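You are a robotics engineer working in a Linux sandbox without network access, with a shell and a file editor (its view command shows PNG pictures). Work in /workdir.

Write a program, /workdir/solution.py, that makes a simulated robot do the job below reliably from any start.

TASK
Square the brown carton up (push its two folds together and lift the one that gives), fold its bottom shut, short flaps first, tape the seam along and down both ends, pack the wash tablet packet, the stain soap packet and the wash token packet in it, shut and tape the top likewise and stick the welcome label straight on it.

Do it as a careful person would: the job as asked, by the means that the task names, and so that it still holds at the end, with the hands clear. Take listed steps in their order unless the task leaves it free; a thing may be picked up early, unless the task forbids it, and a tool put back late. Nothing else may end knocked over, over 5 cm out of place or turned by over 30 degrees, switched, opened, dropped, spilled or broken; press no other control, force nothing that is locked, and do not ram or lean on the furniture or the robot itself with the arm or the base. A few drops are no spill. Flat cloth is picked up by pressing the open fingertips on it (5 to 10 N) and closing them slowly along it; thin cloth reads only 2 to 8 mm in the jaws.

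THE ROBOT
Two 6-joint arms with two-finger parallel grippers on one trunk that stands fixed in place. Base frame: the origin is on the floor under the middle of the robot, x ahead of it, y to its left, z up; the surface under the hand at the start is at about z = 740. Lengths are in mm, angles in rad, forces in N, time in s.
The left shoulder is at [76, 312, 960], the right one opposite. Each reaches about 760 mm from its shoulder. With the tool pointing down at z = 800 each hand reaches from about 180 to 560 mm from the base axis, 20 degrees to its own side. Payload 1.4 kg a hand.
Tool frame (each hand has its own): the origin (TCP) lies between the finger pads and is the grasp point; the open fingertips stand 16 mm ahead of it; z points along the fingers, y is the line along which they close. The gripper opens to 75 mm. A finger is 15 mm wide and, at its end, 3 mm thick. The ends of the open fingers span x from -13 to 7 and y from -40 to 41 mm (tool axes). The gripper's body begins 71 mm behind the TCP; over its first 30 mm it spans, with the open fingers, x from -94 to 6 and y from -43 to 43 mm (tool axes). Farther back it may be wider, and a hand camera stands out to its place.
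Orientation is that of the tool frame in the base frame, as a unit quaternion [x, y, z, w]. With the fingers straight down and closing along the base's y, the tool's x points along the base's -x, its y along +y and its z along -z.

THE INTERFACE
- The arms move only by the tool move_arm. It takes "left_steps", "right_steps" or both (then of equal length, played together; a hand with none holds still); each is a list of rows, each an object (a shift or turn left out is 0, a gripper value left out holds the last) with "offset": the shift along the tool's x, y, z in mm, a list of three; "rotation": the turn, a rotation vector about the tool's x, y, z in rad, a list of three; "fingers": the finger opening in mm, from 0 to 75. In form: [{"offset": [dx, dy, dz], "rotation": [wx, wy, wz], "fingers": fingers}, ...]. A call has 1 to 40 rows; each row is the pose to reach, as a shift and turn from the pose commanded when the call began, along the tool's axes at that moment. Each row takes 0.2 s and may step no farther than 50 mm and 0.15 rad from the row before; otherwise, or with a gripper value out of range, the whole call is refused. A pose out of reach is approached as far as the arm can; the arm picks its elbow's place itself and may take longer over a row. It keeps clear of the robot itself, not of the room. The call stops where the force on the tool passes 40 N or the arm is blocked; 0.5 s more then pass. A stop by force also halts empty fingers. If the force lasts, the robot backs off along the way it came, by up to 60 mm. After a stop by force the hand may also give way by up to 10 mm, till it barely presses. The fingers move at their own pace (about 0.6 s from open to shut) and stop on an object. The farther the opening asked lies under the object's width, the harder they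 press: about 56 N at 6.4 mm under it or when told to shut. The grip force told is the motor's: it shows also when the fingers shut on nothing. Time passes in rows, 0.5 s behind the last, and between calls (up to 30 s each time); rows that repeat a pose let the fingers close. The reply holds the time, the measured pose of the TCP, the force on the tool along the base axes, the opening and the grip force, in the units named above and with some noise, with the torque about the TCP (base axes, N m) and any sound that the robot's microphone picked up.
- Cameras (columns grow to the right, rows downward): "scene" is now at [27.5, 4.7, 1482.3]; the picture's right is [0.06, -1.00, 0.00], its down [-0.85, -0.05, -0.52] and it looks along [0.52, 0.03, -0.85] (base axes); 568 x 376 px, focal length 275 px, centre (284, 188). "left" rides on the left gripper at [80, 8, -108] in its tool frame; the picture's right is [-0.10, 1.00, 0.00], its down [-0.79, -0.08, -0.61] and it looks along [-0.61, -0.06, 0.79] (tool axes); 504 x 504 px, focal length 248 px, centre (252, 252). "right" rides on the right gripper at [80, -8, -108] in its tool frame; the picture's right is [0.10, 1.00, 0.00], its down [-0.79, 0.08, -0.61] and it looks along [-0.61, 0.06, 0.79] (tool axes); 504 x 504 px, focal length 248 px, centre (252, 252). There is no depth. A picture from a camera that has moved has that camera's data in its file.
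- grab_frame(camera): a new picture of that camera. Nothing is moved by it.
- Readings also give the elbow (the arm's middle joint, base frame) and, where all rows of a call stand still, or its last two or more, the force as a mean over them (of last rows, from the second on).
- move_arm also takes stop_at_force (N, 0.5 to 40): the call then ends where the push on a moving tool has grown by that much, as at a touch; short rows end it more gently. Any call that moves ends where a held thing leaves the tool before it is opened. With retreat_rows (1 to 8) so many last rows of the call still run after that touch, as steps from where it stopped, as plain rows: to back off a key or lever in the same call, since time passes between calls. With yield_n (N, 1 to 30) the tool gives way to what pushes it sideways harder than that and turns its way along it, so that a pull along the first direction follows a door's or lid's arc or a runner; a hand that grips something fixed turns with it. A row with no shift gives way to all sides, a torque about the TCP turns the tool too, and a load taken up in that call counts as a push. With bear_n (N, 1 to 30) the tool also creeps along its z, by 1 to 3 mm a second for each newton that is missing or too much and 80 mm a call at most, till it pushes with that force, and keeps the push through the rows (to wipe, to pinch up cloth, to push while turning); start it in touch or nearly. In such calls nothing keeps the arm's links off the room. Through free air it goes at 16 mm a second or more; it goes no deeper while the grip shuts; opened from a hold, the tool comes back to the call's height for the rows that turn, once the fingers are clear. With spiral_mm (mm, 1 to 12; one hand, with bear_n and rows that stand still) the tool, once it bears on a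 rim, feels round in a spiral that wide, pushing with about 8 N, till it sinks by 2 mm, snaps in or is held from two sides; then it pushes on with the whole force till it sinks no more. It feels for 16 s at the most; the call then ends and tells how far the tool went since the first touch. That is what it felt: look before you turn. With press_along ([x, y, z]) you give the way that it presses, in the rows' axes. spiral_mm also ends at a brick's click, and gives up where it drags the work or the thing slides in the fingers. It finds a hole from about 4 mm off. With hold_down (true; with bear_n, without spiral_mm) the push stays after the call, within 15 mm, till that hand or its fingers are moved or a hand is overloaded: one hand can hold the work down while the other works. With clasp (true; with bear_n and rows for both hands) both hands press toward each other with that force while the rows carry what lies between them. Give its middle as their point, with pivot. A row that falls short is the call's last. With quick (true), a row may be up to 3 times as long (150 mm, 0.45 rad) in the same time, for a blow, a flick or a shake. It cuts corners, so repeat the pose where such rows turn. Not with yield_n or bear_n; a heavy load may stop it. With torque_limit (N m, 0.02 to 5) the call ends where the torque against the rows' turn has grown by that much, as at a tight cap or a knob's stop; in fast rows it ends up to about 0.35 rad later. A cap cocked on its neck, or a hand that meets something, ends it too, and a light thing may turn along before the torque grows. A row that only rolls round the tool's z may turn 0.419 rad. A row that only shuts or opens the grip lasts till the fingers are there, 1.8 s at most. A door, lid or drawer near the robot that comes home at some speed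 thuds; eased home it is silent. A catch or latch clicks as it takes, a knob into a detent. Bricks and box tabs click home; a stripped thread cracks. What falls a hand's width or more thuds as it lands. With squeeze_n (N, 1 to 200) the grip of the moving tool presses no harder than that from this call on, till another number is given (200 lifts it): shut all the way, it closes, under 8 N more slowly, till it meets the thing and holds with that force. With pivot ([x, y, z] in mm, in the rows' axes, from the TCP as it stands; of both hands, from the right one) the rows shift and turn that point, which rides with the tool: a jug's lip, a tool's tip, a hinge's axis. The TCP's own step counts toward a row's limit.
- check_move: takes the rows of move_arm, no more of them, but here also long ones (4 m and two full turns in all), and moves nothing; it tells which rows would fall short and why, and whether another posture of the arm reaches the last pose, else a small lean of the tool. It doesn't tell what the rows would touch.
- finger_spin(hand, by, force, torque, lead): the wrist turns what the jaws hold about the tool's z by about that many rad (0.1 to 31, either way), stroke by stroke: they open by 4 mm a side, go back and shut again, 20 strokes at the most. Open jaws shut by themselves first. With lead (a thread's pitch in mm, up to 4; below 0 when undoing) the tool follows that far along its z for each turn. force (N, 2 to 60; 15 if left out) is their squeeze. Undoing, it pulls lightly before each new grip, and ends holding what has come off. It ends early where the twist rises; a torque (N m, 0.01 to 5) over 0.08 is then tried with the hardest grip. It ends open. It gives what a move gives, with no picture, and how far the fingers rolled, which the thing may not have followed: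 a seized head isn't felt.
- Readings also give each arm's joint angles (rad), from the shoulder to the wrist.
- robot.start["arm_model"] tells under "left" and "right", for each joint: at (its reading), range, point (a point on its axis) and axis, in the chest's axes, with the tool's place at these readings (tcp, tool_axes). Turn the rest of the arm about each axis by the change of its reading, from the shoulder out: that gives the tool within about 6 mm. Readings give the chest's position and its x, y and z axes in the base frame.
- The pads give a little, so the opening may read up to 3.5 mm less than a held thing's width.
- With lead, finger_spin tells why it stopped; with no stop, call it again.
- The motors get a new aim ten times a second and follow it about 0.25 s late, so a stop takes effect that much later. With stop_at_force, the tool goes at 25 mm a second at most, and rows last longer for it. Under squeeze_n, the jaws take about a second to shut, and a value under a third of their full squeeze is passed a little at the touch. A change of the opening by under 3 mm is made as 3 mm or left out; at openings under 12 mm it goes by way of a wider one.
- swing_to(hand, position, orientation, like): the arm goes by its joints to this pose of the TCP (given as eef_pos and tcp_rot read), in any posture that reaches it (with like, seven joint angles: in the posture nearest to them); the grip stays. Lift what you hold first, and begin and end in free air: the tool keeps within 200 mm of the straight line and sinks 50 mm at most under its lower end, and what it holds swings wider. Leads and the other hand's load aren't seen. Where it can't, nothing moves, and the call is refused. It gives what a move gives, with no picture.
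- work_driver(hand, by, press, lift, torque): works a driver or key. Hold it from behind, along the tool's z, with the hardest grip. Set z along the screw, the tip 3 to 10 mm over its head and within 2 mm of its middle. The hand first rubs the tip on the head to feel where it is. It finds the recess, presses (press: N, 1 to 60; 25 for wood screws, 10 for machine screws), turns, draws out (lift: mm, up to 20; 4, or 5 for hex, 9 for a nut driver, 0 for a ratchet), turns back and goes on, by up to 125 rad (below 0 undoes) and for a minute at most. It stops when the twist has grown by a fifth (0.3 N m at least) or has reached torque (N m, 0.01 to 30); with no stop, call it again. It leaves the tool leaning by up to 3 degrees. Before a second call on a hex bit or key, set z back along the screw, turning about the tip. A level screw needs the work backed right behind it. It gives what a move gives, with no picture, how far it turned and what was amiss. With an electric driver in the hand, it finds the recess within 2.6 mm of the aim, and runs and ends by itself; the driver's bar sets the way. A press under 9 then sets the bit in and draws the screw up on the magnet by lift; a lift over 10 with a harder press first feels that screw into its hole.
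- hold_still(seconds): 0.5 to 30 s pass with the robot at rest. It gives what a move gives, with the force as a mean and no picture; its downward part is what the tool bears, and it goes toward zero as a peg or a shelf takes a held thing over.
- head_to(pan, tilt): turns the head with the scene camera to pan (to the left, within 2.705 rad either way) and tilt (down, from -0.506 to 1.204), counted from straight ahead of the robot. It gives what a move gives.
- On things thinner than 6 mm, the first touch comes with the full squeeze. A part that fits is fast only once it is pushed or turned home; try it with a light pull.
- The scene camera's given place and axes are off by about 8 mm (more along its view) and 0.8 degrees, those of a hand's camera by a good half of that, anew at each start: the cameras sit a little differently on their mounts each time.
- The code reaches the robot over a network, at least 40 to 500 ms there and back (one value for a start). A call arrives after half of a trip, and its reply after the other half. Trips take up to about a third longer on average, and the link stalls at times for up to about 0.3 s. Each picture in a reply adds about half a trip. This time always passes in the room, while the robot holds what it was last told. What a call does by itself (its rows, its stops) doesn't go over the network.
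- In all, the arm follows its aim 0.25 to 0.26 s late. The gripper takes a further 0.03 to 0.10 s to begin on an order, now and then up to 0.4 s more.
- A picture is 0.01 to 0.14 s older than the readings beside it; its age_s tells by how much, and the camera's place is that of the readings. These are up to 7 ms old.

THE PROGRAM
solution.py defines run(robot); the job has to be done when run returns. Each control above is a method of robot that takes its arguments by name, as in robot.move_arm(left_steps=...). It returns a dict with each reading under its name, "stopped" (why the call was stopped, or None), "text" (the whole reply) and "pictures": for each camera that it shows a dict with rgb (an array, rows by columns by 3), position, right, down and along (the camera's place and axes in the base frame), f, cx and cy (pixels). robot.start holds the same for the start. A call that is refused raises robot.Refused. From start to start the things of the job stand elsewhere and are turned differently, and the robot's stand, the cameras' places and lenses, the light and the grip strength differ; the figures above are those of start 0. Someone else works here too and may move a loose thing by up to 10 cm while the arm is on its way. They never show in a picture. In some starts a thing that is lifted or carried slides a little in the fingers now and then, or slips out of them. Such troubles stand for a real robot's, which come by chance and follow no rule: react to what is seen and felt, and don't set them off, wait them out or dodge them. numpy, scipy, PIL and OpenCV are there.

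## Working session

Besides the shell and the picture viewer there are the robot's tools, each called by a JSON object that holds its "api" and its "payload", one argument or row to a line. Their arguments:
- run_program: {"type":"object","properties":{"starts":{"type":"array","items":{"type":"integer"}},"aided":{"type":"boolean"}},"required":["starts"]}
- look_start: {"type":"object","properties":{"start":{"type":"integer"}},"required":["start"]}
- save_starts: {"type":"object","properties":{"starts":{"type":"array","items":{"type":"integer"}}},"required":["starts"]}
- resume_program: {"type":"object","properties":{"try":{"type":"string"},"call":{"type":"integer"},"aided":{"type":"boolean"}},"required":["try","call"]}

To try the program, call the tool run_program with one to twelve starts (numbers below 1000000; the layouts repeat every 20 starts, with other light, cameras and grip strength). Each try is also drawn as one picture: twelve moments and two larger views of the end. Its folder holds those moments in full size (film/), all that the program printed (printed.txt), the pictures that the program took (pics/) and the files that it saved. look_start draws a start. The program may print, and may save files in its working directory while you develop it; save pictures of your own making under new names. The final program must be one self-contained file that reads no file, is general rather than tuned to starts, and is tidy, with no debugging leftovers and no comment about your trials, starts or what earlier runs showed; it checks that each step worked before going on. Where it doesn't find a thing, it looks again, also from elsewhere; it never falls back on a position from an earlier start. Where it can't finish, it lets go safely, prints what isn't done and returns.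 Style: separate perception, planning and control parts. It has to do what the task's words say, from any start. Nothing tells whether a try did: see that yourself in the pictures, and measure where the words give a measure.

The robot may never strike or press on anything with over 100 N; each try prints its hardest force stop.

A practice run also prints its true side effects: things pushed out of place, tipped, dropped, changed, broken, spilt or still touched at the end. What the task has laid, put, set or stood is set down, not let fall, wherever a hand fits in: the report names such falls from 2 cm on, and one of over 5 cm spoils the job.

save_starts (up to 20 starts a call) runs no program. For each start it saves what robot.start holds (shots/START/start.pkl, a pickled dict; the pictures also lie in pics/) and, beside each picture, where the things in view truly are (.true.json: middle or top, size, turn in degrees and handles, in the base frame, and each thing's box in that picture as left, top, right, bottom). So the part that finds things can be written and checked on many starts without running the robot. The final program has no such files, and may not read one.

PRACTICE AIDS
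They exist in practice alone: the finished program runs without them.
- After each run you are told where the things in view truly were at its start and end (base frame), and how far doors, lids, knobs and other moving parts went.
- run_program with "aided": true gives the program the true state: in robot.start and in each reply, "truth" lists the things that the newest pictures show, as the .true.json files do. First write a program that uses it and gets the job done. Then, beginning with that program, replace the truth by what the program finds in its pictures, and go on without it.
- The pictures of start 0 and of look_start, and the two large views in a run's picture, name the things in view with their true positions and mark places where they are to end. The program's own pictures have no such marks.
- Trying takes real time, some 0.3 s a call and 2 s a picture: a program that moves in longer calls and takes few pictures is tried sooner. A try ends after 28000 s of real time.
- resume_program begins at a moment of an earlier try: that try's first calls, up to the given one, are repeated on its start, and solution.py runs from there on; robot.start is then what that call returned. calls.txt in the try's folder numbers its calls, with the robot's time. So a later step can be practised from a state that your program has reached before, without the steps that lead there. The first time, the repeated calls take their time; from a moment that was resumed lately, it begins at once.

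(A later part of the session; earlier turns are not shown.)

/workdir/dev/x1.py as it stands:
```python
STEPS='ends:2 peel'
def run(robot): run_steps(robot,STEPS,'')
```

```bash
cd /workdir; wc -l src/*.py; cat dev/steps.txt; ls runs | tail -5; cat dev/go.sh dev/ge.sh dev/l.sh dev/d.sh
```

```text
   146 src/a_geometry.py
   126 src/b_arm.py
   136 src/c_things.py
   181 src/d_outlines.py
    72 src/e_calibration.py
   180 src/f_finders.py
   223 src/h_planning.py
   262 src/i_moves.py
    77 src/j_stations.py
   198 src/m_control.py
    80 src/n_stroke.py
    81 src/p_eyes.py
    99 src/r_job.py
    55 src/s_packets.py
   257 src/t_carton.py
    77 src/u_tape.py
    65 src/v_label.py
     4 src/w_run.py
  2319 total
plan clear_packets slide_flat square_up stand_up crosswise true_up fold_short_flaps lengthwise fold_long_flap,job.left fold_long_flap,job.right fetch_gun hold_flaps_down tape lay_gun_down ends2:1 turn_over crosswise:2 pack,TABLETS pack,SOAP pack,TOKENS fold_short_flaps:2 lengthwise:2 fold_long_flap,job.left:2 fold_long_flap,job.right:2 fetch_gun:2 hold_flaps_down:2 tape:2 lay_gun_down:2 ends2 return_gun
082_start8
083_start8
084_start8
085_start8
086_start12
#!/bin/bash
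# go.sh [stop step]: build with steps.txt
cd /workdir/dev; echo "STEPS='survey $(cat steps.txt | tr '\n' ' ')'
def run(robot): run_steps(robot,STEPS,'$1')" > x1.py; cat extra.py x1.py > x0.py; ./mk.sh x0.py
#!/bin/bash
# ge.sh file "steps": build with an experiment file and a step list of its own
cd /workdir/dev; echo "STEPS='$2'
def run(robot): run_steps(robot,STEPS,'')" > x1.py; cat extra.py $1 x1.py > x0.py; ./mk.sh x0.py
#!/bin/bash
# l.sh [regex] [run glob]: log of the latest run
R=$(ls -d /workdir/runs/${2:-*} | tail -1); grep -E "${1:-.}" $R/log.txt | grep -v -E '^\s+[~^]+$' | cut -c1-${W:-190}; cp $R/film.png /tmp/f.png
#!/bin/bash
# d.sh "steps" starts...: dry runs on two cores
S="$1"; shift; printf '%s\n' "$@" | OMP_NUM_THREADS=1 OPENBLAS_NUM_THREADS=1 xargs -P2 -I{} sh -c "python3 /workdir/dev/p4.py '$S' {} 2>&1 | tail -${N:-8} | paste -s | tr -s ' \t' ' ' | cut -c1-${W:-330}" | sort -k2 -n
```

```bash
cd /workdir; cat src/v_label.py src/w_run.py src/j_stations.py; cat dev/e1.py; cat dev/extra.py; cat dev/dbg.py 2>/dev/null | head -120
```

```text
class LabelWork(Worker):
    """Putting the label on the shut carton."""

    def label_plan(self, pose):
        """Mark, roll of the hand and spot for the label with which it is easiest to label the carton at a pose."""
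        carton, arm, plans = self.carton, self.right, []
        for roll in ROLLS:
            peeling = self.mark([peeling_move(arm, roll)], self.scene.poses[LABEL], LABEL)
            for k, spot in enumerate(pose @ carton.middle() @ LABEL_SPOTS):
                mark, way = laying_move(arm, roll).best(spot, self.around(carton), None, HOPELESS)
                if mark > HOPELESS:
                    held = arm.balls(arm.joints(spot @ laying_move(arm, roll).paths[way, 5]))
                    pinning = dabbing_move(self.left, [(0, -10, 0)]).best(spot, self.around(carton), held, HOPELESS)[0]
                    plans.append((min(peeling, mark, pinning), roll, k))
                    log('  lp',roll,k,np.round([peeling,mark,pinning],2).tolist())
        return max(plans, default=(HOPELESS, 0, 0))

    def peel_label(self, roll):
        control, arm = self.control, self.right
        path = self.approach(LABEL, lambda pose: self.ways([peeling_move(arm, roll)], pose, LABEL), 34)[arm]
        control.settle({arm: path[0]})
        control.follow({arm: path[1]}, 8)
        control.settle({arm: path[1]})
        control.grip([arm], 0, squeeze_n=200)
        control.follow({arm: path[2:]}, 8)

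    def lay_label(self, roll, k):
        carton, control, (left, right) = self.carton, self.control, self.arms
        path = self.approach(carton, lambda pose: self.ways([laying_move(right, roll)], pose @ carton.middle() @ LABEL_SPOTS[k], carton), None)[right]
        spot = self.scene.poses[carton] @ carton.middle() @ LABEL_SPOTS[k]
        log('spot',xyy(spot),spot[2,3])
        control.settle({right: path[0]})
        see(self,right,left)
        control.follow({right: self.control.corrected(right, path[1])}, 6)
        see(self,right,left)
        control.follow({right: path[2:6]}, 5)
        see(self,right,left)
        pin = dabbing_move(left, [(0, 35, 0), (0, 12, 0), (0, -10, 0)]).path(spot, self.around(carton), right.balls())
        control.travel(left, pin[0], 0)
        control.follow({left: dabs(left, pin[1:-1], 7)[:-1]}, 14)
        see(self,right,left)
        control.follow({right: shift(0, 0, 5) @ path[5]}, 3, fingers={right: (0, 12)})
        control.follow({right: path[6:]}, 5)
        see(self,right,left)
        control.lift([left], 45)
        control.travel(right, rest_pose(right))
        self.spot = spot

    def smooth_label(self, spot):
        """Press the whole label down, from its middle outward."""
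        arm, control = self.left, self.control
        spots = [(x, y, 0) for x in (0, -26, 26) for y in np.linspace(49, -49, 7)]
        path = dabbing_move(arm, spots).path(spot, self.around(self.carton), arm.other.balls())
        control.travel(arm, path[0], 0)
        see(self,arm)
        control.follow({arm: np.r_[dabs(arm, path[1:-1], 7), path[-1:]]}, 14)
        see(self,arm)


def dabs(arm, poses, force):
    """Commands that press the fingertips down at one pose after the other."""
    above, pressed = shift(0, 0, 12) @ poses, arm.pressing(poses, -force * EZ)
    return np.stack([above, above, pressed, pressed, pressed, above], 1).reshape(-1, 4, 4)


class Job(PacketWork, CartonWork, TapeWork, LabelWork):
    pass


class Stations:
    """The places on the table where the steps are best done, chosen by reach and by the room between the other things."""

    def __init__(self, scene, arms, carton):
        self.table, self.arms = scene.table, arms
        self.fixed = scene.blocks(PACKETS + [carton, "table"])
        self.taken = []                 # balls of the carton and the hands in the planned steps
        self.lengthwise, self.crosswise = {}, {}
        for stance in ("on flaps", "on bottom"):
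            box = Carton(stance, 90)
            moves = closing_moves(arms)
            self.lengthwise[stance] = self.choose(box, np.arange(-52, 1, 7.5), [m.within(box.middle()) for m in moves], flat_pose(380, 30, 0, -0.4))
            moves = crosswise_moves(arms, stance)
            self.crosswise[stance] = self.choose(box, [-90, -80, -100], [m.within(box.middle()) for m in moves],
                                                 moved_to(inv(ACROSS), place(self.lengthwise[stance])))
        beside = moved_to(inv(ACROSS), place(self.crosswise["on flaps"]) - (SHORT / 2) * EY)
        self.flat = self.choose(carton, [-90, -80, -100, -70, -110], squaring_moves(arms), beside, overhang=35)
        tube, shut = Carton("lying", 85), Carton("on flaps", 90, 90)
        moves, swept = clasp_moves(arms, tube, inv(ACROSS), inv(ACROSS), np.pi / 2)
        self.tipping = self.choose(tube, [-90, -80, -100], [m.within(ACROSS) for m in moves], self.flat @ shift(-SHORT / 2, 0, 0), 25)
        self.taken.append(carry_balls(self.tipping @ ACROSS, swept))
        moves, swept = clasp_moves(arms, shut, HERE, HERE, np.pi)
        self.flipping = self.choose(shut, [0, -10, 10], moves, moved_to(HERE, place(self.lengthwise["on flaps"])))
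        self.taken.append(carry_balls(self.flipping, swept))
        route = slide_route(carton, scene.poses[carton], self.flat, self.fixed, self.table)
        self.taken = np.concatenate(self.taken + [carry_balls(route, carton.balls()).reshape(-1, 4)])

    def choose(self, thing, yaws, moves, near, overhang=8):
        x, y, yaw = (column[:, 0] for column in grid(np.arange(290, 500, 12), np.arange(-120, 200, 15), yaws))
        spots = flat_pose(x, y, thing.level, yaw * DEG)
        balls = thing.balls()
        corners = np.array(list(itertools.product(*np.c_[balls.min(0), balls.max(0)][:3])))
        spots = spots[inside(self.table, carry(spots, corners)).min(1) > -overhang]
        hull = Block(shift(corners.mean(0)), np.ptp(corners, axis=0)).balls(40)
        cost = (-crowding(clearance(carry_balls(spots, hull), self.fixed), 30) + np.abs(wrap(yaw_of(spots) - yaw_of(near))) / 3
                + np.linalg.norm((place(spots) - place(near))[:, :2], axis=1) / 800)
        mark, best = best_station(spots, cost, moves, self.fixed)
        if mark <= HOPELESS:
            raise Trouble("there is no place on the table for one of the steps")
        self.taken += [carry_balls(spots[best], hull)] + [move.balls(move.path(spots[best], self.fixed)) for move in moves]
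        return spots[best]


def regrip_spot(arm, scene, taken):
    """Where to lay the gun, turned round, so that the hand can take it in the grip for taping."""
    now = scene.poses[GUN]
    x, y, yaw = (column[:, 0] for column in grid(np.arange(220, 520, 25), np.arange(-600, -200, 25), np.arange(-165, 166, 15)))
    spots = flat_pose(x, y, GUN.level, yaw_of(now) + yaw * DEG)
    spots = spots[(inside(scene.table, carry(spots, GUN.hull()[:, :3])).min(1) > 15) & (wielding_move(arm).ease(spots)[1][:, 0] > 0)]
    others, taken = scene.blocks([GUN, "table"] + [thing for thing in scene.poses if isinstance(thing, Carton)]), taken[taken[:, 2] - taken[:, 3] < TABLE + 70]
    gaps = np.array([min(clearance(carry_balls(spot, GUN.hull()), others, taken),
                         10 + clearance(carry_balls(blend(now, spot, [0.25, 0.5, 0.75]), GUN.hull()), others).min()) for spot in spots])
    distance, angle = gap_between(now, spots)
    mark, best = best_station(spots, -crowding(gaps, 35) + distance / 700 + angle / 8, [wielding_move(arm), carrying_move(arm, GUN, HERE[None])], others)
    if mark <= HOPELESS:
        raise Trouble("there is no place to turn the tape gun round")
    return spots[best]


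def parking_spot(arm, packet, scene, taken):
    """The nearest place where a packet is out of the way and easy to take from above; None if it lies at such a place."""
    now = scene.poses[packet]
    x, y, yaw = (column[:, 0] for column in grid(np.arange(200, 560, 20), np.arange(140, 600, 20), np.arange(-75, 91, 15)))
    spots = flat_pose(x, y, packet.level, yaw_of(now) + yaw * DEG)
    spots = np.r_[now[None], spots[inside(scene.table, place(spots)) > 65]]
    hull, others = Block(np.eye(4), packet.size).balls(50), scene.blocks([packet, "table"])
    taken = taken[taken[:, 2] - taken[:, 3] < TABLE + 90]
    gaps = np.concatenate([clearance(carry_balls(some, hull), others, taken) for some in np.array_split(spots, 1 + len(spots) // 50)])
    distance, angle = gap_between(now, spots)
    cost = -crowding(gaps, 35) + 0.45 * (distance > 0) + distance / 700 + angle / 5
    grips, grip_cost = packet_grips(packet, [0])
    mark, best = best_station(spots, cost, [Move(arm, hovering(grips[:, None], 110), grip_cost, packet.opening, room=12)], others)
    if mark <= HOPELESS:
        raise Trouble("there is no place for the %s" % packet.name)
    return spots[best] if best else None


def lab(job):
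    for k,t in job.control.robot.recent.items():
        if 'welcome' in k: log('   L',{a:b for a,b in t.items() if a not in('name','box')})
def see(job,*arms):
    job.control.view()
    for a in arms: job.control.view(a)
    lab(job)
def look_at(job,arm,t,d,dist=250):
    t=np.array(t,float); d=unit(d)
    q=np.random.default_rng(1).uniform(JOINT_LOW+.15,JOINT_HIGH-.15,(150000,6)); q[:,0]=np.random.default_rng(2).uniform(-1,1.5,len(q)); q=q[joint_margin(q)>.12]
    E=arm.pose(q)@view_axis(arm); s=t-place(E); r=np.linalg.norm(s,axis=1); s=unit(s)
    c=np.arccos(np.clip(-s@d,-1,1))+np.abs(r-dist)/400+3*np.maximum(0,np.arccos((s*E[:,:3,2]).sum(1))-.3)
    o=np.argsort(c)[:600]; o=o[clearance(arm.balls(q[o]),job.scene.blocks(),arm.other.hiding())>45]
    job.control.travel(arm,arm.pose(q[o[0]]))
def peel(job):
    c,R,L=job.control,job.right,job.left
    if job.scene.poses[LABEL][0,1]<0: job.scene.poses[LABEL]=job.scene.poses[LABEL]@turn(EZ,np.pi)
    look_at(job,L,place(job.scene.poses[LABEL])+[-50,0,40],[0,1,.6],300)
    p=job.approach(LABEL,lambda pose:job.ways([peeling_move(R)],pose,LABEL),34)[R]
    c.settle({R:p[0]}); c.follow({R:p[1]},8); c.settle({R:p[1]}); see(job,R,L)
    c.grip([R],0,squeeze_n=200); see(job,R,L)
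    for T in np.r_[blend(p[1],p[2],[.4,1]),blend(p[2],p[3],[.5,1])]:
        c.follow({R:T},8); see(job,R,L)
    job.lp=p

def peek(job,arm,target,frm,dist=250):
    """look at a point of the carton (lane frame) from about a direction"""
    lane=facing_ahead(job.scene.poses[job.carton])@job.carton.middle()@LANE; t=carry(lane,target); d=lane[:3,:3]@unit(frm)
    q=np.random.default_rng(1).uniform(JOINT_LOW+.15,JOINT_HIGH-.15,(150000,6)); q[:,0]=np.random.default_rng(2).uniform(-1,1.5,len(q)); q=q[joint_margin(q)>.12]
    E=arm.pose(q)@view_axis(arm); s=t-place(E); r=np.linalg.norm(s,axis=1); s=unit(s)
    c=np.arccos(np.clip(-s@d,-1,1))+np.abs(r-dist)/400+3*np.maximum(0,np.arccos((s*E[:,:3,2]).sum(1))-.3)
    o=np.argsort(c)[:600]; o=o[clearance(arm.balls(q[o]),job.scene.blocks(),arm.other.hiding())>35]
    log('peek',c[o[0]],r[o[0]],-s[o[0]]@lane[:3,:3])
    job.control.travel(arm,arm.pose(q[o[0]])); job.control.view(arm)
def ends(job):
    job.eyes.stand_back(rest_pose); job.control.view()
    for t,f in(([110,0,-20],[.5,-.8,.5]),([-110,0,-20],[-.5,-.8,.4])):
        try: peek(job,job.left,t,f)
        except Trouble as e: log('peek',e)
def ends2(job):
    job.eyes.stand_back(rest_pose); job.control.view()
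    for a,t,f in((job.right,[-110,0,-40],[-.6,.8,.5]),(job.right,[-110,0,-40],[-.8,.2,.8]),(job.left,[110,0,-40],[.6,-.7,.4])):
        try: peek(job,a,t,f,220)
        except Trouble as e: log('peek',e)
# ---------------- development aids ----------------
import pickle,glob,sys,os,time
np.set_printoptions(precision=1,suppress=True,linewidth=220)
_LOG=[]; CALLS=[0]; STATE={}; DRY=[False]
def log(*a):
    if DRY[0] and a[0]=='  roll': return
    if not _LOG: _LOG.append(open('log.txt','w') if not DRY[0] else sys.stdout)
    _LOG[0].write(' '.join(str(x) for x in a)+'\n'); _LOG[0].flush()
_play=Control.play
def _logged(s,rows,fingers=None,**o):
    n=len(s.sounds); ok=_play(s,rows,fingers,**o)
    if not DRY[0] or os.environ.get('V'):
      for a in rows:
        log('   #%d t%.0f'%(CALLS[0],s.reply['time']),a.name[0],a.tip().round().astype(int),'lag',(a.tip()-place(rows[a][-1]@TIP)).round().astype(int),'F',np.round(s.reply[a.name+'_ft_force']).astype(int),'w',a.width,'m%.2f'%joint_margin(a.q),*[(k,v) for k,v in s.reply.items() if 'heard' in k or 'sound' in k])
      T,W,fl=carton_from_truth(s.robot.truth,STATE.get('W',2)); STATE['W']=W
      if T is not None:
        m='      box %s z%.0f tilt%.0f up%.0f W%.0f %s'%(xyy(T),T[2,3],np.degrees(np.arccos(min(1,np.abs(T[2,:3]).max()))),np.degrees(np.arccos(np.clip(T[2,2],-1,1))),W,flaps(fl))
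        if m!=STATE.get('m'): log(m)
        STATE['m']=m
    if s.halted: log('   HALT',s.halted)
    if not DRY[0]:
      for a in rows:
        if a.holding:
          P=true_things(s.robot.truth).get(a.holding); t=s.robot.truth.get(NAMES.get(a.holding.name,a.holding.name))
          if t: log('      held err',np.subtract(t['centre'],place(a.pose()@inv(a.grip))),'yaw',t['yaw'],'tilt',t.get('tilt'))
      for k,v in s.robot.truth.items():
        if 'strip' in k or ('tape' in k and 'gun' not in k):
          m='      T %s %s'%(k,{a:b for a,b in v.items() if a not in('name','box')})
          if m!=STATE.get(k): log(m)
          STATE[k]=m
    return ok
Control.play=_logged
def tdict(tr): return {t['name'].replace('brown carton ','').replace('brown ',''):t for t in tr}
class Spy:
    def __init__(s,robot): s._r=robot; s.start=robot.start; s.Refused=robot.Refused; s.truth={}; s.known={}; s.recent={}; s.take(robot.start)
    def fresh(s): return s.recent
    def take(s,r): s.truth=tdict(r.get('truth',[])); s.known.update(s.truth); s.last=r
    def __getattr__(s,n):
        f=getattr(s._r,n)
        def g(**k):
            r=f(**k); CALLS[0]+=1; s.take(r)
            if n=='grab_frame':
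                if getattr(s,'moved',1) and k['camera']=='scene': s.recent={}; s.moved=0
                s.recent.update(s.truth)
            else: s.moved=1
            return r
        return g
def carton_from_truth(t,Wd=90):
    for n,k in(('left wall',0),('right wall',0),('back wall',1)):
        if n in t: Wd=180-t[n]['now'] if k else t[n]['now']; break
    fl={n:v['now'] for n,v in t.items() if 'flap' in n}
    c,s=75*np.cos(np.radians(Wd)),75*np.sin(np.radians(Wd)); K=np.array([[-110-c,s,0],[110-c,s,0],[110+c,-s,0],[-110+c,-s,0]]); a_=[];b_=[]
    for i,w in enumerate(['front','right','back','left']):
        a,b=K[i],K[(i+1)%4]; n=np.cross(EZ,unit(b-a)); m=(a+b)/2+1.5*n; h=46.7 if i%2 else 50.7
        k='carton' if i==0 else w+' wall'
        if k in t: a_.append(m); b_.append(t[k]['centre'])
        for e,en in((1,'top'),(-1,'bottom')):
            k=f'{w} {en} flap'
            if k in t:
                an=np.radians(fl[k]); pv=m+e*h*EZ; a_+=[pv,pv+38.2*(e*EZ*np.cos(an)-n*np.sin(an))]; b_+=[t[k]['pivot'],t[k]['centre']]
    if len(a_)<4: return None,Wd,fl
    a_=np.array(a_);b_=np.array(b_); R=Rotation.align_vectors(b_-b_.mean(0),a_-a_.mean(0))[0].as_matrix(); T=shift(b_.mean(0)-R@a_.mean(0)); T[:3,:3]=R
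    return T,Wd,fl
def true_pose(v): return flat_pose(*v['centre'],v['yaw']*DEG)
class Fake:
    """kinematic stand-in for dry runs"""
    class Refused(Exception): pass
    def __init__(s,start):
        s.A={h:Arm(h) for h in('left','right')}; s.P={h:s.A[h].pose(np.delete(start[h+'_joint angles'],2)) for h in s.A}; s.w={h:start[h+'_width'] for h in s.A}; s.t=0; s.start=start; s.pics=start['pictures']
        s.M={h:inv(s.P[h])@told_pose(s.pics[h]) for h in s.A}
    def reply(s):
        r=dict(time=s.t,stopped=None,text='',pictures={'scene':s.pics['scene']})
        for h in s.A:
            C=s.P[h]@s.M[h]; r['pictures'][h]=dict(s.pics[h],position=place(C),right=C[:3,0],down=C[:3,1],along=C[:3,2])
            r.update({h+'_eef_pos':place(s.P[h]),h+'_tcp_rot':Rotation.from_matrix(s.P[h][:3,:3]).as_quat(),h+'_width':s.w[h],h+'_ft_force':np.zeros(3),h+'_finger_force':0})
        return r
    def move_arm(s,**k):
        for h in s.A:
            rows=k.get(h+'_steps')
            if not rows: continue
            P=np.array([s.P[h]]+[s.P[h]@shift(r['offset'])@turn(r['rotation'],1.) for r in rows]); d,a=gap_between(P[:-1],P[1:])
            assert d.max()<=50 and a.max()<=.15,(d.max(),a.max())
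            m=s.A[h].margin(P[1:])
            if m.min()<-.03: log('   !! margin',h,m.min().round(2),s.A[h].joints(P[1:])[m.argmin()].round(2).tolist(),sys._getframe(5).f_code.co_name,sys._getframe(5).f_lineno)
            s.P[h]=P[-1]; s.w[h]=rows[-1].get('fingers',s.w[h]); n=len(rows)
        s.t+=.2*n+.6; return s.reply()
    def swing_to(s,hand,position,orientation,like):
        s.P[hand]=shift(position); s.P[hand][:3,:3]=Rotation.from_quat(orientation).as_matrix(); return s.reply()
    def grab_frame(s,camera): return s.reply()
    def hold_still(s,seconds): return s.reply()
    def head_to(s,**k): return s.reply()
def shot(st): return pickle.load(open(f'/workdir/shots/{st}/start.pkl','rb'))
NAMES={'label':'welcome label','tape gun':'red tape gun'}
def true_things(t):
    P={}
    for th in PACKETS+[LABEL,GUN]:
        n=NAMES.get(th.name,th.name)
        if n in t: P[th]=true_pose(t[n])
    if 'leaflet' in t: P[LEAFLET]=moved_to(true_pose(t['leaflet'])@turn(EZ,np.pi/2),carry(true_pose(t['leaflet']),[0,-97,-133]))
    return P
def perr(a,b,per=2*np.pi): return np.r_[(place(a)-place(b))[:2],wrap(yaw_of(a)-yaw_of(b),per)/DEG]
def xyy(T): return np.r_[place(T)[:2],yaw_of(T)/DEG].round().astype(int)
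def flaps(fl): return ' '.join('%s=%.0f'%(''.join(w[0] for w in n.split()[:2]).upper(),a) for n,a in sorted(fl.items()) if abs(a)>1.5)
_update=Eyes.update; _find=find
def find(*a,**k):
    r=_find(*a,**k); STATE['mark']=r[2] if r else 0; return r
def _upd(s,thing,views):
    ok=_update(s,thing,views); t=s.control.robot.fresh(); P=s.scene.poses.get(thing); out=['SEE #%d'%CALLS[0],thing.name,'%.2f'%STATE['mark'],xyy(P) if ok else 'LOST']
    if thing is s.carton:
        out.append((thing.shape/DEG).round().astype(int)); T,W,fl=carton_from_truth(t,thing.shape[0]/DEG)
        if T is not None: out+=['err',perr(P,T,np.pi) if ok else xyy(T),'z%.0f'%T[2,3],'W%.0f'%W,flaps(fl)]
    elif thing in true_things(t) and ok: out+=['err',perr(P,true_things(t)[thing],thing.period)]
    log(*out); return ok
Eyes.update=_upd
GLOBALS=dict(TABLETS=TABLETS,SOAP=SOAP,TOKENS=TOKENS,LEAFLET=LEAFLET,LABEL=LABEL,GUN=GUN); CLASSES={k:v for k,v in globals().items() if isinstance(v,type)}
class Pk(pickle.Pickler):
    def persistent_id(s,o):
        if isinstance(o,Spy): return 'robot'
        if isinstance(o,type) and CLASSES.get(o.__name__) is o: return 'c:'+o.__name__
        for k,v in GLOBALS.items():
```

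```bash
cd /workdir; cat src/m_control.py src/p_eyes.py src/r_job.py
```

```text
# ======================================================================================================================
# Control
# ======================================================================================================================


def in_rows(paths, step, spin):
    """Cut paths of equal length into rows no longer than a step and a spin."""
    gaps = [gap_between(path[:-1], path[1:]) for path in paths.values()]
    time = np.r_[0, np.cumsum(np.max([np.maximum(d / step, a / spin) for d, a in gaps], 0) + 1e-6)]
    long = np.flatnonzero(np.diff(time) > 1)
    corners = np.unique(np.r_[0, long, long + 1, len(time) - 1])
    ticks = np.concatenate([np.linspace(time[a], time[b], int(np.ceil(time[b] - time[a])) + 1)[1:]
                            for a, b in zip(corners, corners[1:])])
    at = np.interp(ticks, time, np.arange(len(time)))
    leg = np.minimum(at.astype(int), len(time) - 2)
    return {arm: blend(path[leg], path[leg + 1], at - leg) for arm, path in paths.items()}


class Control:
    """Moves the two arms and takes pictures. Poses are true ones; the robot is told them in its own terms."""

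    def __init__(self, robot, scene):
        self.robot, self.scene = robot, scene
        self.left, self.right = self.arms = Arm("left"), Arm("right")
        self.left.other, self.right.other = self.right, self.left
        self.nominal = {arm: Arm(arm.name) for arm in self.arms}    # the arms as the robot believes them to be
        self.scene_camera = None                                    # its true pose, once that is known
        self.unsure = set(self.arms)                                # arms whose command is known only roughly
        self.halted, self.sounds = None, []
        self.note(robot.start)
        self.told = {arm: self.read_joints(arm) for arm in self.arms}       # the postures last commanded
        for arm, nominal in self.nominal.items():
            arm.camera = nominal.camera = inv(nominal.pose(self.told[arm])) @ told_pose(robot.start["pictures"][arm.name])

    def note(self, reply):
        self.reply = reply
        self.sounds += [str(value) for key, value in reply.items() if "heard" in key or "sound" in key]
        for arm in self.arms:
            arm.q, arm.width = self.read_joints(arm), reply[arm.name + "_width"]

    def read_joints(self, arm):
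        T = shift(self.reply[arm.name + "_eef_pos"])
        T[:3, :3] = Rotation.from_quat(self.reply[arm.name + "_tcp_rot"]).as_matrix()
        return self.nominal[arm].joints(T)

    def meant(self, arm):
        """The posture that the last command should give in free air."""
        return self.told[arm] - arm.sag(self.told[arm])

    def aim(self, arm):
        return arm.pose(self.meant(arm))

    def view(self, arm=None):
        """A new picture of a hand's camera, or of the scene camera."""
        name = arm.name if arm else "scene"
        picture = self.robot.grab_frame(camera=name)["pictures"][name]
        pose = told_pose(picture) if self.scene_camera is None else self.scene_camera
        if arm:
            arm.q = self.nominal[arm].joints(told_pose(picture) @ inv(self.nominal[arm].camera))
            pose = arm.pose() @ arm.camera
        return View(picture, pose, np.concatenate([a.hiding() for a in self.arms]))

    def play(self, rows, fingers=None, **options):
        """Send rows of poses ({arm: poses}, of equal length). Returns how many were done before any halt.

        `fingers` gives for an arm an opening, or a first and a last one.
        """
        postures = {arm: arm.joints(poses) for arm, poses in rows.items()}
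        postures = {arm: within_limits(q + arm.sag(q)) for arm, q in postures.items()}
        count = len(next(iter(rows.values())))
        for first in range(0, count, 40):
            steps = {}
            for arm, q in postures.items():
                relative = inv(self.nominal[arm].pose(self.told[arm])) @ self.nominal[arm].pose(q[first:first + 40])
                steps[arm.name + "_steps"] = [dict(offset=p.tolist(), rotation=w.tolist())
                                              for p, w in zip(place(relative), rotvec(relative))]
                if fingers and arm in fingers:
                    ramp = np.linspace(*np.broadcast_to(fingers[arm], 2), count + 1)[1 + first:]
                    for row, opening in zip(steps[arm.name + "_steps"], ramp):
                        row["fingers"] = float(opening)
            strain = {arm: self.told[arm] - arm.q for arm in rows}
            try:
                self.note(self.robot.move_arm(**steps, **options))
            except self.robot.Refused as refusal:
                raise Trouble("a move was refused: %s" % refusal) from None
            self.halted = self.reply["stopped"] or next(("%s: %s" % item for item in self.reply.items() if "out of reach" in item[0]), None)
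            if self.reply["stopped"]:
                self.told.update({arm: arm.q for arm in rows})
            elif self.halted:
                self.told.update({arm: arm.q + strain[arm] for arm in rows})
                self.unsure |= set(rows)
            if self.halted:
                return first + int(re.findall(r"row (\d+)", self.halted + " row 1")[0]) - 1
            self.told.update({arm: q[first:first + 40][-1] for arm, q in postures.items()})
        return count

    def follow(self, paths, step=20.0, spin=0.1, fingers=None, **options):
        """Go straight from pose to pose ({arm: pose or poses}), the hands in step with each other."""
        for _ in range(8):
            rows = in_rows({arm: np.r_[self.aim(arm)[None], np.reshape(path, (-1, 4, 4))] for arm, path in paths.items()}, step, spin)
            done = self.play(rows, fingers, **options)
            if not self.halted or "stop_at_force" in options:
                return
            if "left the tool" not in self.halted or any(arm.holding for arm in paths):
                break
            paths = {arm: poses[done:] for arm, poses in rows.items()}      # empty fingers that brush card can seem to lose it
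            fingers = fingers and {arm: np.ravel(opening)[-1] for arm, opening in fingers.items()}
        raise Trouble("a move ended early: " + self.halted)

    def grip(self, arms, opening, **options):
        self.play({arm: self.aim(arm)[None] for arm in arms}, dict.fromkeys(arms, opening), **options)

    def lift(self, arms, by=50.0):
        """Stop pressing and go straight up."""
        self.follow({arm: shift(0, 0, np.array([6, by])) @ arm.pose() for arm in arms}, 12)

    def restate(self, arm):
        """Tell a hand in free air its pose outright, if a call that fell short has left its command in doubt."""
        if arm in self.unsure:
            q = within_limits(self.told[arm], 0.05)
            self.told[arm], T = q, self.nominal[arm].pose(q)
            self.note(self.robot.swing_to(hand=arm.name, position=place(T).tolist(), like=np.insert(q, 2, 0).tolist(),
                                          orientation=Rotation.from_matrix(T[:3, :3]).as_quat().tolist()))
            self.unsure.discard(arm)

    def travel(self, arm, goal, opening=None, without=(), step=40.0):
        """Bring a hand to a pose through free air, round whatever is in the way."""
        q = arm.joints(goal)
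        if joint_margin(q) < -0.02:
            raise Trouble("a place is out of the %s hand's reach" % arm.name)
        hand = arm.hand_balls() if opening is None else np.r_[arm.hand_balls(max(opening, arm.width)), finger_balls(min(opening, arm.width))]
        for room in (22, 35, 50):
            self.restate(arm)
            way = route(arm, arm.q, q, hand, self.scene.blocks(without), arm.other.hiding(), room)
            postures = [np.linspace(a, b, int(np.abs(b - a).max() / 0.05) + 2)[1:] for a, b in zip(way, way[1:])]
            try:
                return self.follow({arm: arm.pose(np.concatenate(postures))}, step, 0.13 * step / 40, None if opening is None else {arm: opening})
            except Trouble:
                if room == 50 or "out of reach" not in (self.halted or ""):
                    raise

    def corrected(self, arm, goal, gain=1.0):
        """The command that should bring a hand to a pose under the load that it bears now."""
        return arm.pose(within_limits(self.meant(arm) + gain * (arm.joints(goal) - arm.q)))

    def lag(self, arm):
        return np.linalg.norm(place(self.aim(arm) @ TIP) - arm.tip())

    def settle(self, goals, within=1.5):
        """Take up the sag and friction of the joints, so that the hands reach the given poses."""
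        for _ in range(3):
            if all(np.linalg.norm(place(T @ TIP) - arm.tip()) < within for arm, T in goals.items()):
                break
            self.follow({arm: self.corrected(arm, T) for arm, T in goals.items()})

    def trace(self, paths, hold=None, stride=12.0, limit=75.0, point=place(TIP)):
        """Make the hands keep to their paths against a load, each step starting from where they have truly got.

        Hands in `hold` are kept at a pose meanwhile. Returns the way that is left when the load stops them.
        """
        dense = {arm: np.concatenate([blend(a, b, np.linspace(0, 1, 20)) for a, b in zip(path, path[1:])])
                 for arm, path in paths.items()}
        spots = {arm: carry(path, point) for arm, path in dense.items()}
        way = np.r_[0, np.cumsum(np.max([np.linalg.norm(np.diff(p, axis=0), axis=1) for p in spots.values()], 0))]
        done = 0.0
        for _ in range(int(way[-1] / stride) * 2 + 8):
            window = np.flatnonzero((way >= done - stride) & (way <= done + 3 * stride))
            done = min(way[window[np.linalg.norm(p[window] - carry(arm.pose(), point), axis=1).argmin()]]
                       for arm, p in spots.items())
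            if done > way[-1] - 3 or max(self.lag(arm) for arm in paths) > limit:
                break
            ahead = np.searchsorted(way, min(done + stride, way[-1]) - 1e-6)
            goals = {arm: path[ahead] for arm, path in dense.items()} | (hold or {})
            self.follow({arm: self.corrected(arm, T) for arm, T in goals.items()}, step=7)
        return way[-1] - done


class Contact:
    """Leads a tool point from pose to pose while it bears on something, and learns what the stiffness model misses."""

    def __init__(self, arm, point=place(TIP)):
        self.arm, self.point = arm, point
        self.trim, self.goal, self.normal = np.zeros(6), None, None

    def at(self):
        return carry(self.arm.pose(), self.point)

    def command(self, goal, force=np.zeros(3)):
        arm, q = self.arm, self.arm.joints(goal)
        self.goal, self.normal = goal, unit(force + 1e-9) * np.any(force)
        return arm.pose(q + arm.strain(q, force, self.point) + self.trim)

    def learn(self, gain=0.6):
        """Trim the next commands by what the last one has missed, except in the direction of the force."""
        along = self.normal * ((self.at() - carry(self.goal, self.point)) @ self.normal)
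        self.trim = np.clip(self.trim + gain * (self.arm.joints(shift(along) @ self.goal) - self.arm.q), -0.12, 0.12)


class Eyes:
    """Takes the pictures that perception needs and keeps the scene up to date."""

    def __init__(self, control, carton):
        self.control, self.scene, self.carton = control, control.scene, carton

    def survey(self):
        """Look at the table from many postures, calibrate the arms and cameras by that, and find all things."""
        control, scene = self.control, self.scene
        self.stand_back(rest_pose, OPEN)
        control.note(control.robot.head_to(pan=0, tilt=1.05))
        overview = control.view()
        hand_views, postures = {arm: [] for arm in control.arms}, {arm: [] for arm in control.arms}
        for arm in control.arms:
            for q in survey_postures(arm, scene):
                control.travel(arm, arm.pose(q))
                hand_views[arm].append(control.view(arm))
                postures[arm].append(arm.q)
            control.travel(arm, rest_pose(arm))
        camera, errors, agreement = calibrate([overview], hand_views, postures)
        if agreement < 0.25:
            raise Trouble("the cameras' pictures do not agree with each other")
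        overview.put(overview.pose @ camera)
        for arm in control.arms:
            vars(arm).update(vars(adjusted(arm, errors[arm])))
            for view, q in zip(hand_views[arm], postures[arm]):
                view.put(arm.pose(q) @ arm.camera)
        views = hand_views[control.left] + hand_views[control.right]
        scene.table = find_table(overview)
        marks = {thing: find([overview], thing, scene.table) for thing in [self.carton] + PACKETS}
        common, camera, _ = level_frame(overview, views, {thing: found[0] for thing, found in marks.items() if found})
        for arm in control.arms:
            arm.base = common @ arm.base
        for view in views:
            view.put(common @ view.pose)
        overview.put(common @ overview.pose @ camera)
        control.scene_camera, scene.table = overview.pose, find_table(overview)
        scene.unseen = scene.sides(scene.table[:, 1].min(), scene.table[:, 1].max())
        for thing in [LEAFLET, LABEL, GUN, self.carton] + PACKETS:
            if not any(self.update(thing, [first] + [v for v in [overview] + views if v is not first]) for first in [overview] + views):
                raise Trouble("the %s is not to be found" % thing.name)

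    def stand_back(self, where, opening=None):
        for arm in sorted(self.control.arms, key=lambda arm: -arm.tip()[2]):
            if np.linalg.norm(place(where(arm)) - place(arm.pose())) > 40:
                self.control.travel(arm, where(arm), None if arm.holding else opening)

    def update(self, thing, views):
        """Fit one thing to the views. False if they do not show it."""
        scene = self.scene
        found = find(views, thing, scene.table, scene.outlines([thing]), scene.poses.get(thing))
        if found:
            scene.poses[thing] = found[0]
            thing.reshape(found[1])
        return bool(found)

    def glance(self, thing, arms):
        """Look for a thing with the scene camera and with some hands, as they stand."""
        return self.update(thing, [self.control.view()] + [self.control.view(arm) for arm in arms])

    def confirm(self, thing, arms):
        """Look again at a thing that has just been handled."""
        if not self.glance(thing, arms):
            self.locate(thing)

    def locate(self, thing):
        """Get the arms out of the way and find a thing; look from other places if that fails."""
        arms = [arm for arm in self.control.arms if not arm.holding]
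        for where in (watch_pose, rest_pose) if thing is self.carton else (rest_pose, watch_pose):
            self.stand_back(where)
            if self.glance(thing, arms if where is watch_pose else []):
                return self.scene.poses[thing]
        for arm in arms:
            for q in survey_postures(arm, self.scene, 3):
                self.control.travel(arm, arm.pose(q))
                if self.glance(thing, [arm]):
                    return self.scene.poses[thing]
            self.control.travel(arm, rest_pose(arm))
        raise Trouble("the %s is not to be found" % thing.name)


# ======================================================================================================================
# The job
# ======================================================================================================================


class Worker:
    """What all steps share: the scene, the arms, the eyes, and ways of getting hands to a thing."""

    def __init__(self, robot):
        self.scene, self.carton = Scene(), Carton()
        self.control = Control(robot, self.scene)
        self.eyes = Eyes(self.control, self.carton)
        self.left, self.right = self.arms = self.control.arms
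        self.stations = self.gun_home = self.gun_rest = None

    def survey(self):
        self.eyes.survey()

    def plan(self):
        self.stations = Stations(self.scene, self.arms, self.carton)

    def around(self, *things):
        """The blocks to keep off while working on some things."""
        return self.scene.blocks(things + ("table",))

    def ways(self, moves, work, *things):
        return {move.arm: move.path(work, self.around(*things)) for move in moves}

    def mark(self, moves, work, *things):
        return min(move.best(work, self.around(*things), None, HOPELESS)[0] for move in moves)

    def low_route(self, thing, goal):
        """The way of a small thing just over the table, where the carton is no obstacle as long as it is flat."""
        others = self.around(thing, self.carton) if self.carton.flat() else self.around(thing)
        return slide_route(thing, self.scene.poses[thing], goal, others, self.scene.table, 20)

    def go_to_start(self, paths, opening):
        """Bring hands to where their paths begin; a hand that is in the way goes to rest first."""
        control = self.control
        for arm, path in paths.items():
            needed = arm.balls(arm.joints(path if arm.other not in paths else path[:1])).reshape(-1, 4)
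            if ball_gap(needed, arm.other.balls()) < 40:
                control.travel(arm.other, rest_pose(arm.other))
            control.travel(arm, path[0], opening)

    def take(self, arm, thing, pose):
        """Close a hand on a packet or the gun at a tool pose."""
        control = self.control
        control.follow({arm: pose}, 10)
        control.settle({arm: pose})
        control.grip([arm], 0, squeeze_n=thing.squeeze)
        if not -7 < arm.width - thing.width < 5:
            raise Trouble("the %s was missed" % thing.name)
        meant, reached = inv(self.scene.poses.pop(thing)) @ np.array([pose, arm.pose()])
        arm.holding, arm.grip = thing, moved_to(meant, [reached[0, 3], meant[1, 3], reached[2, 3]])     # the jaws centre it

    def set_down(self, arm, goal, opening):
        """Lower what a hand holds from just above a pose until it stands, and let go."""
        control, thing, pose = self.control, arm.holding, goal @ arm.grip
        control.settle({arm: shift(0, 0, 12) @ pose}, 3)
        control.follow({arm: shift(0, 0, -12) @ control.aim(arm)}, 5)
        arm.holding, self.scene.poses[thing] = None, goal
        control.follow({arm: arm.pressing(pose, -EZ)}, 5)
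        control.grip([arm], opening)

    def carry_low(self, arm, thing, spot):
        """Take a packet or the gun to a spot, hardly lifting it."""
        def plan(pose):
            return self.ways([carrying_move(arm, thing, self.low_route(thing, spot))], HERE, thing)

        path = self.approach(thing, plan, thing.opening)[arm]
        self.take(arm, thing, path[1])
        self.control.follow({arm: shift(0, 0, 14) @ np.r_[path[1:-2], [spot @ arm.grip]]}, 15)
        self.set_down(arm, spot, thing.opening)
        self.control.lift([arm], 60)

    def approach(self, thing, plan, opening=0.0):
        """Go to the start of the paths that plan(pose of the thing) gives, and see that the thing is still there."""
        for _ in range(4):
            pose = self.scene.poses[thing]
            paths = plan(pose)
            self.go_to_start(paths, opening)
            if not self.eyes.glance(thing, paths):
                self.eyes.locate(thing)
            elif np.less(gap_between(pose, self.scene.poses[thing]), (10, 0.09)).all():
                return {arm: self.scene.poses[thing] @ inv(pose) @ path for arm, path in paths.items()}
        raise Trouble("the %s does not stay where it is seen" % thing.name)


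def part(paths, which):
    return {arm: path[which] for arm, path in paths.items()}


def dragging(arm, path, load):
    """Commands that press the fingertips down along a path and overcome the friction of what they drag."""
    ahead = unit(np.gradient(place(path @ TIP), axis=0) + 1e-6)
    return np.r_[arm.pressing(path[:1], -load * EZ), arm.pressing(path, load * (0.5 * ahead - EZ))]
```

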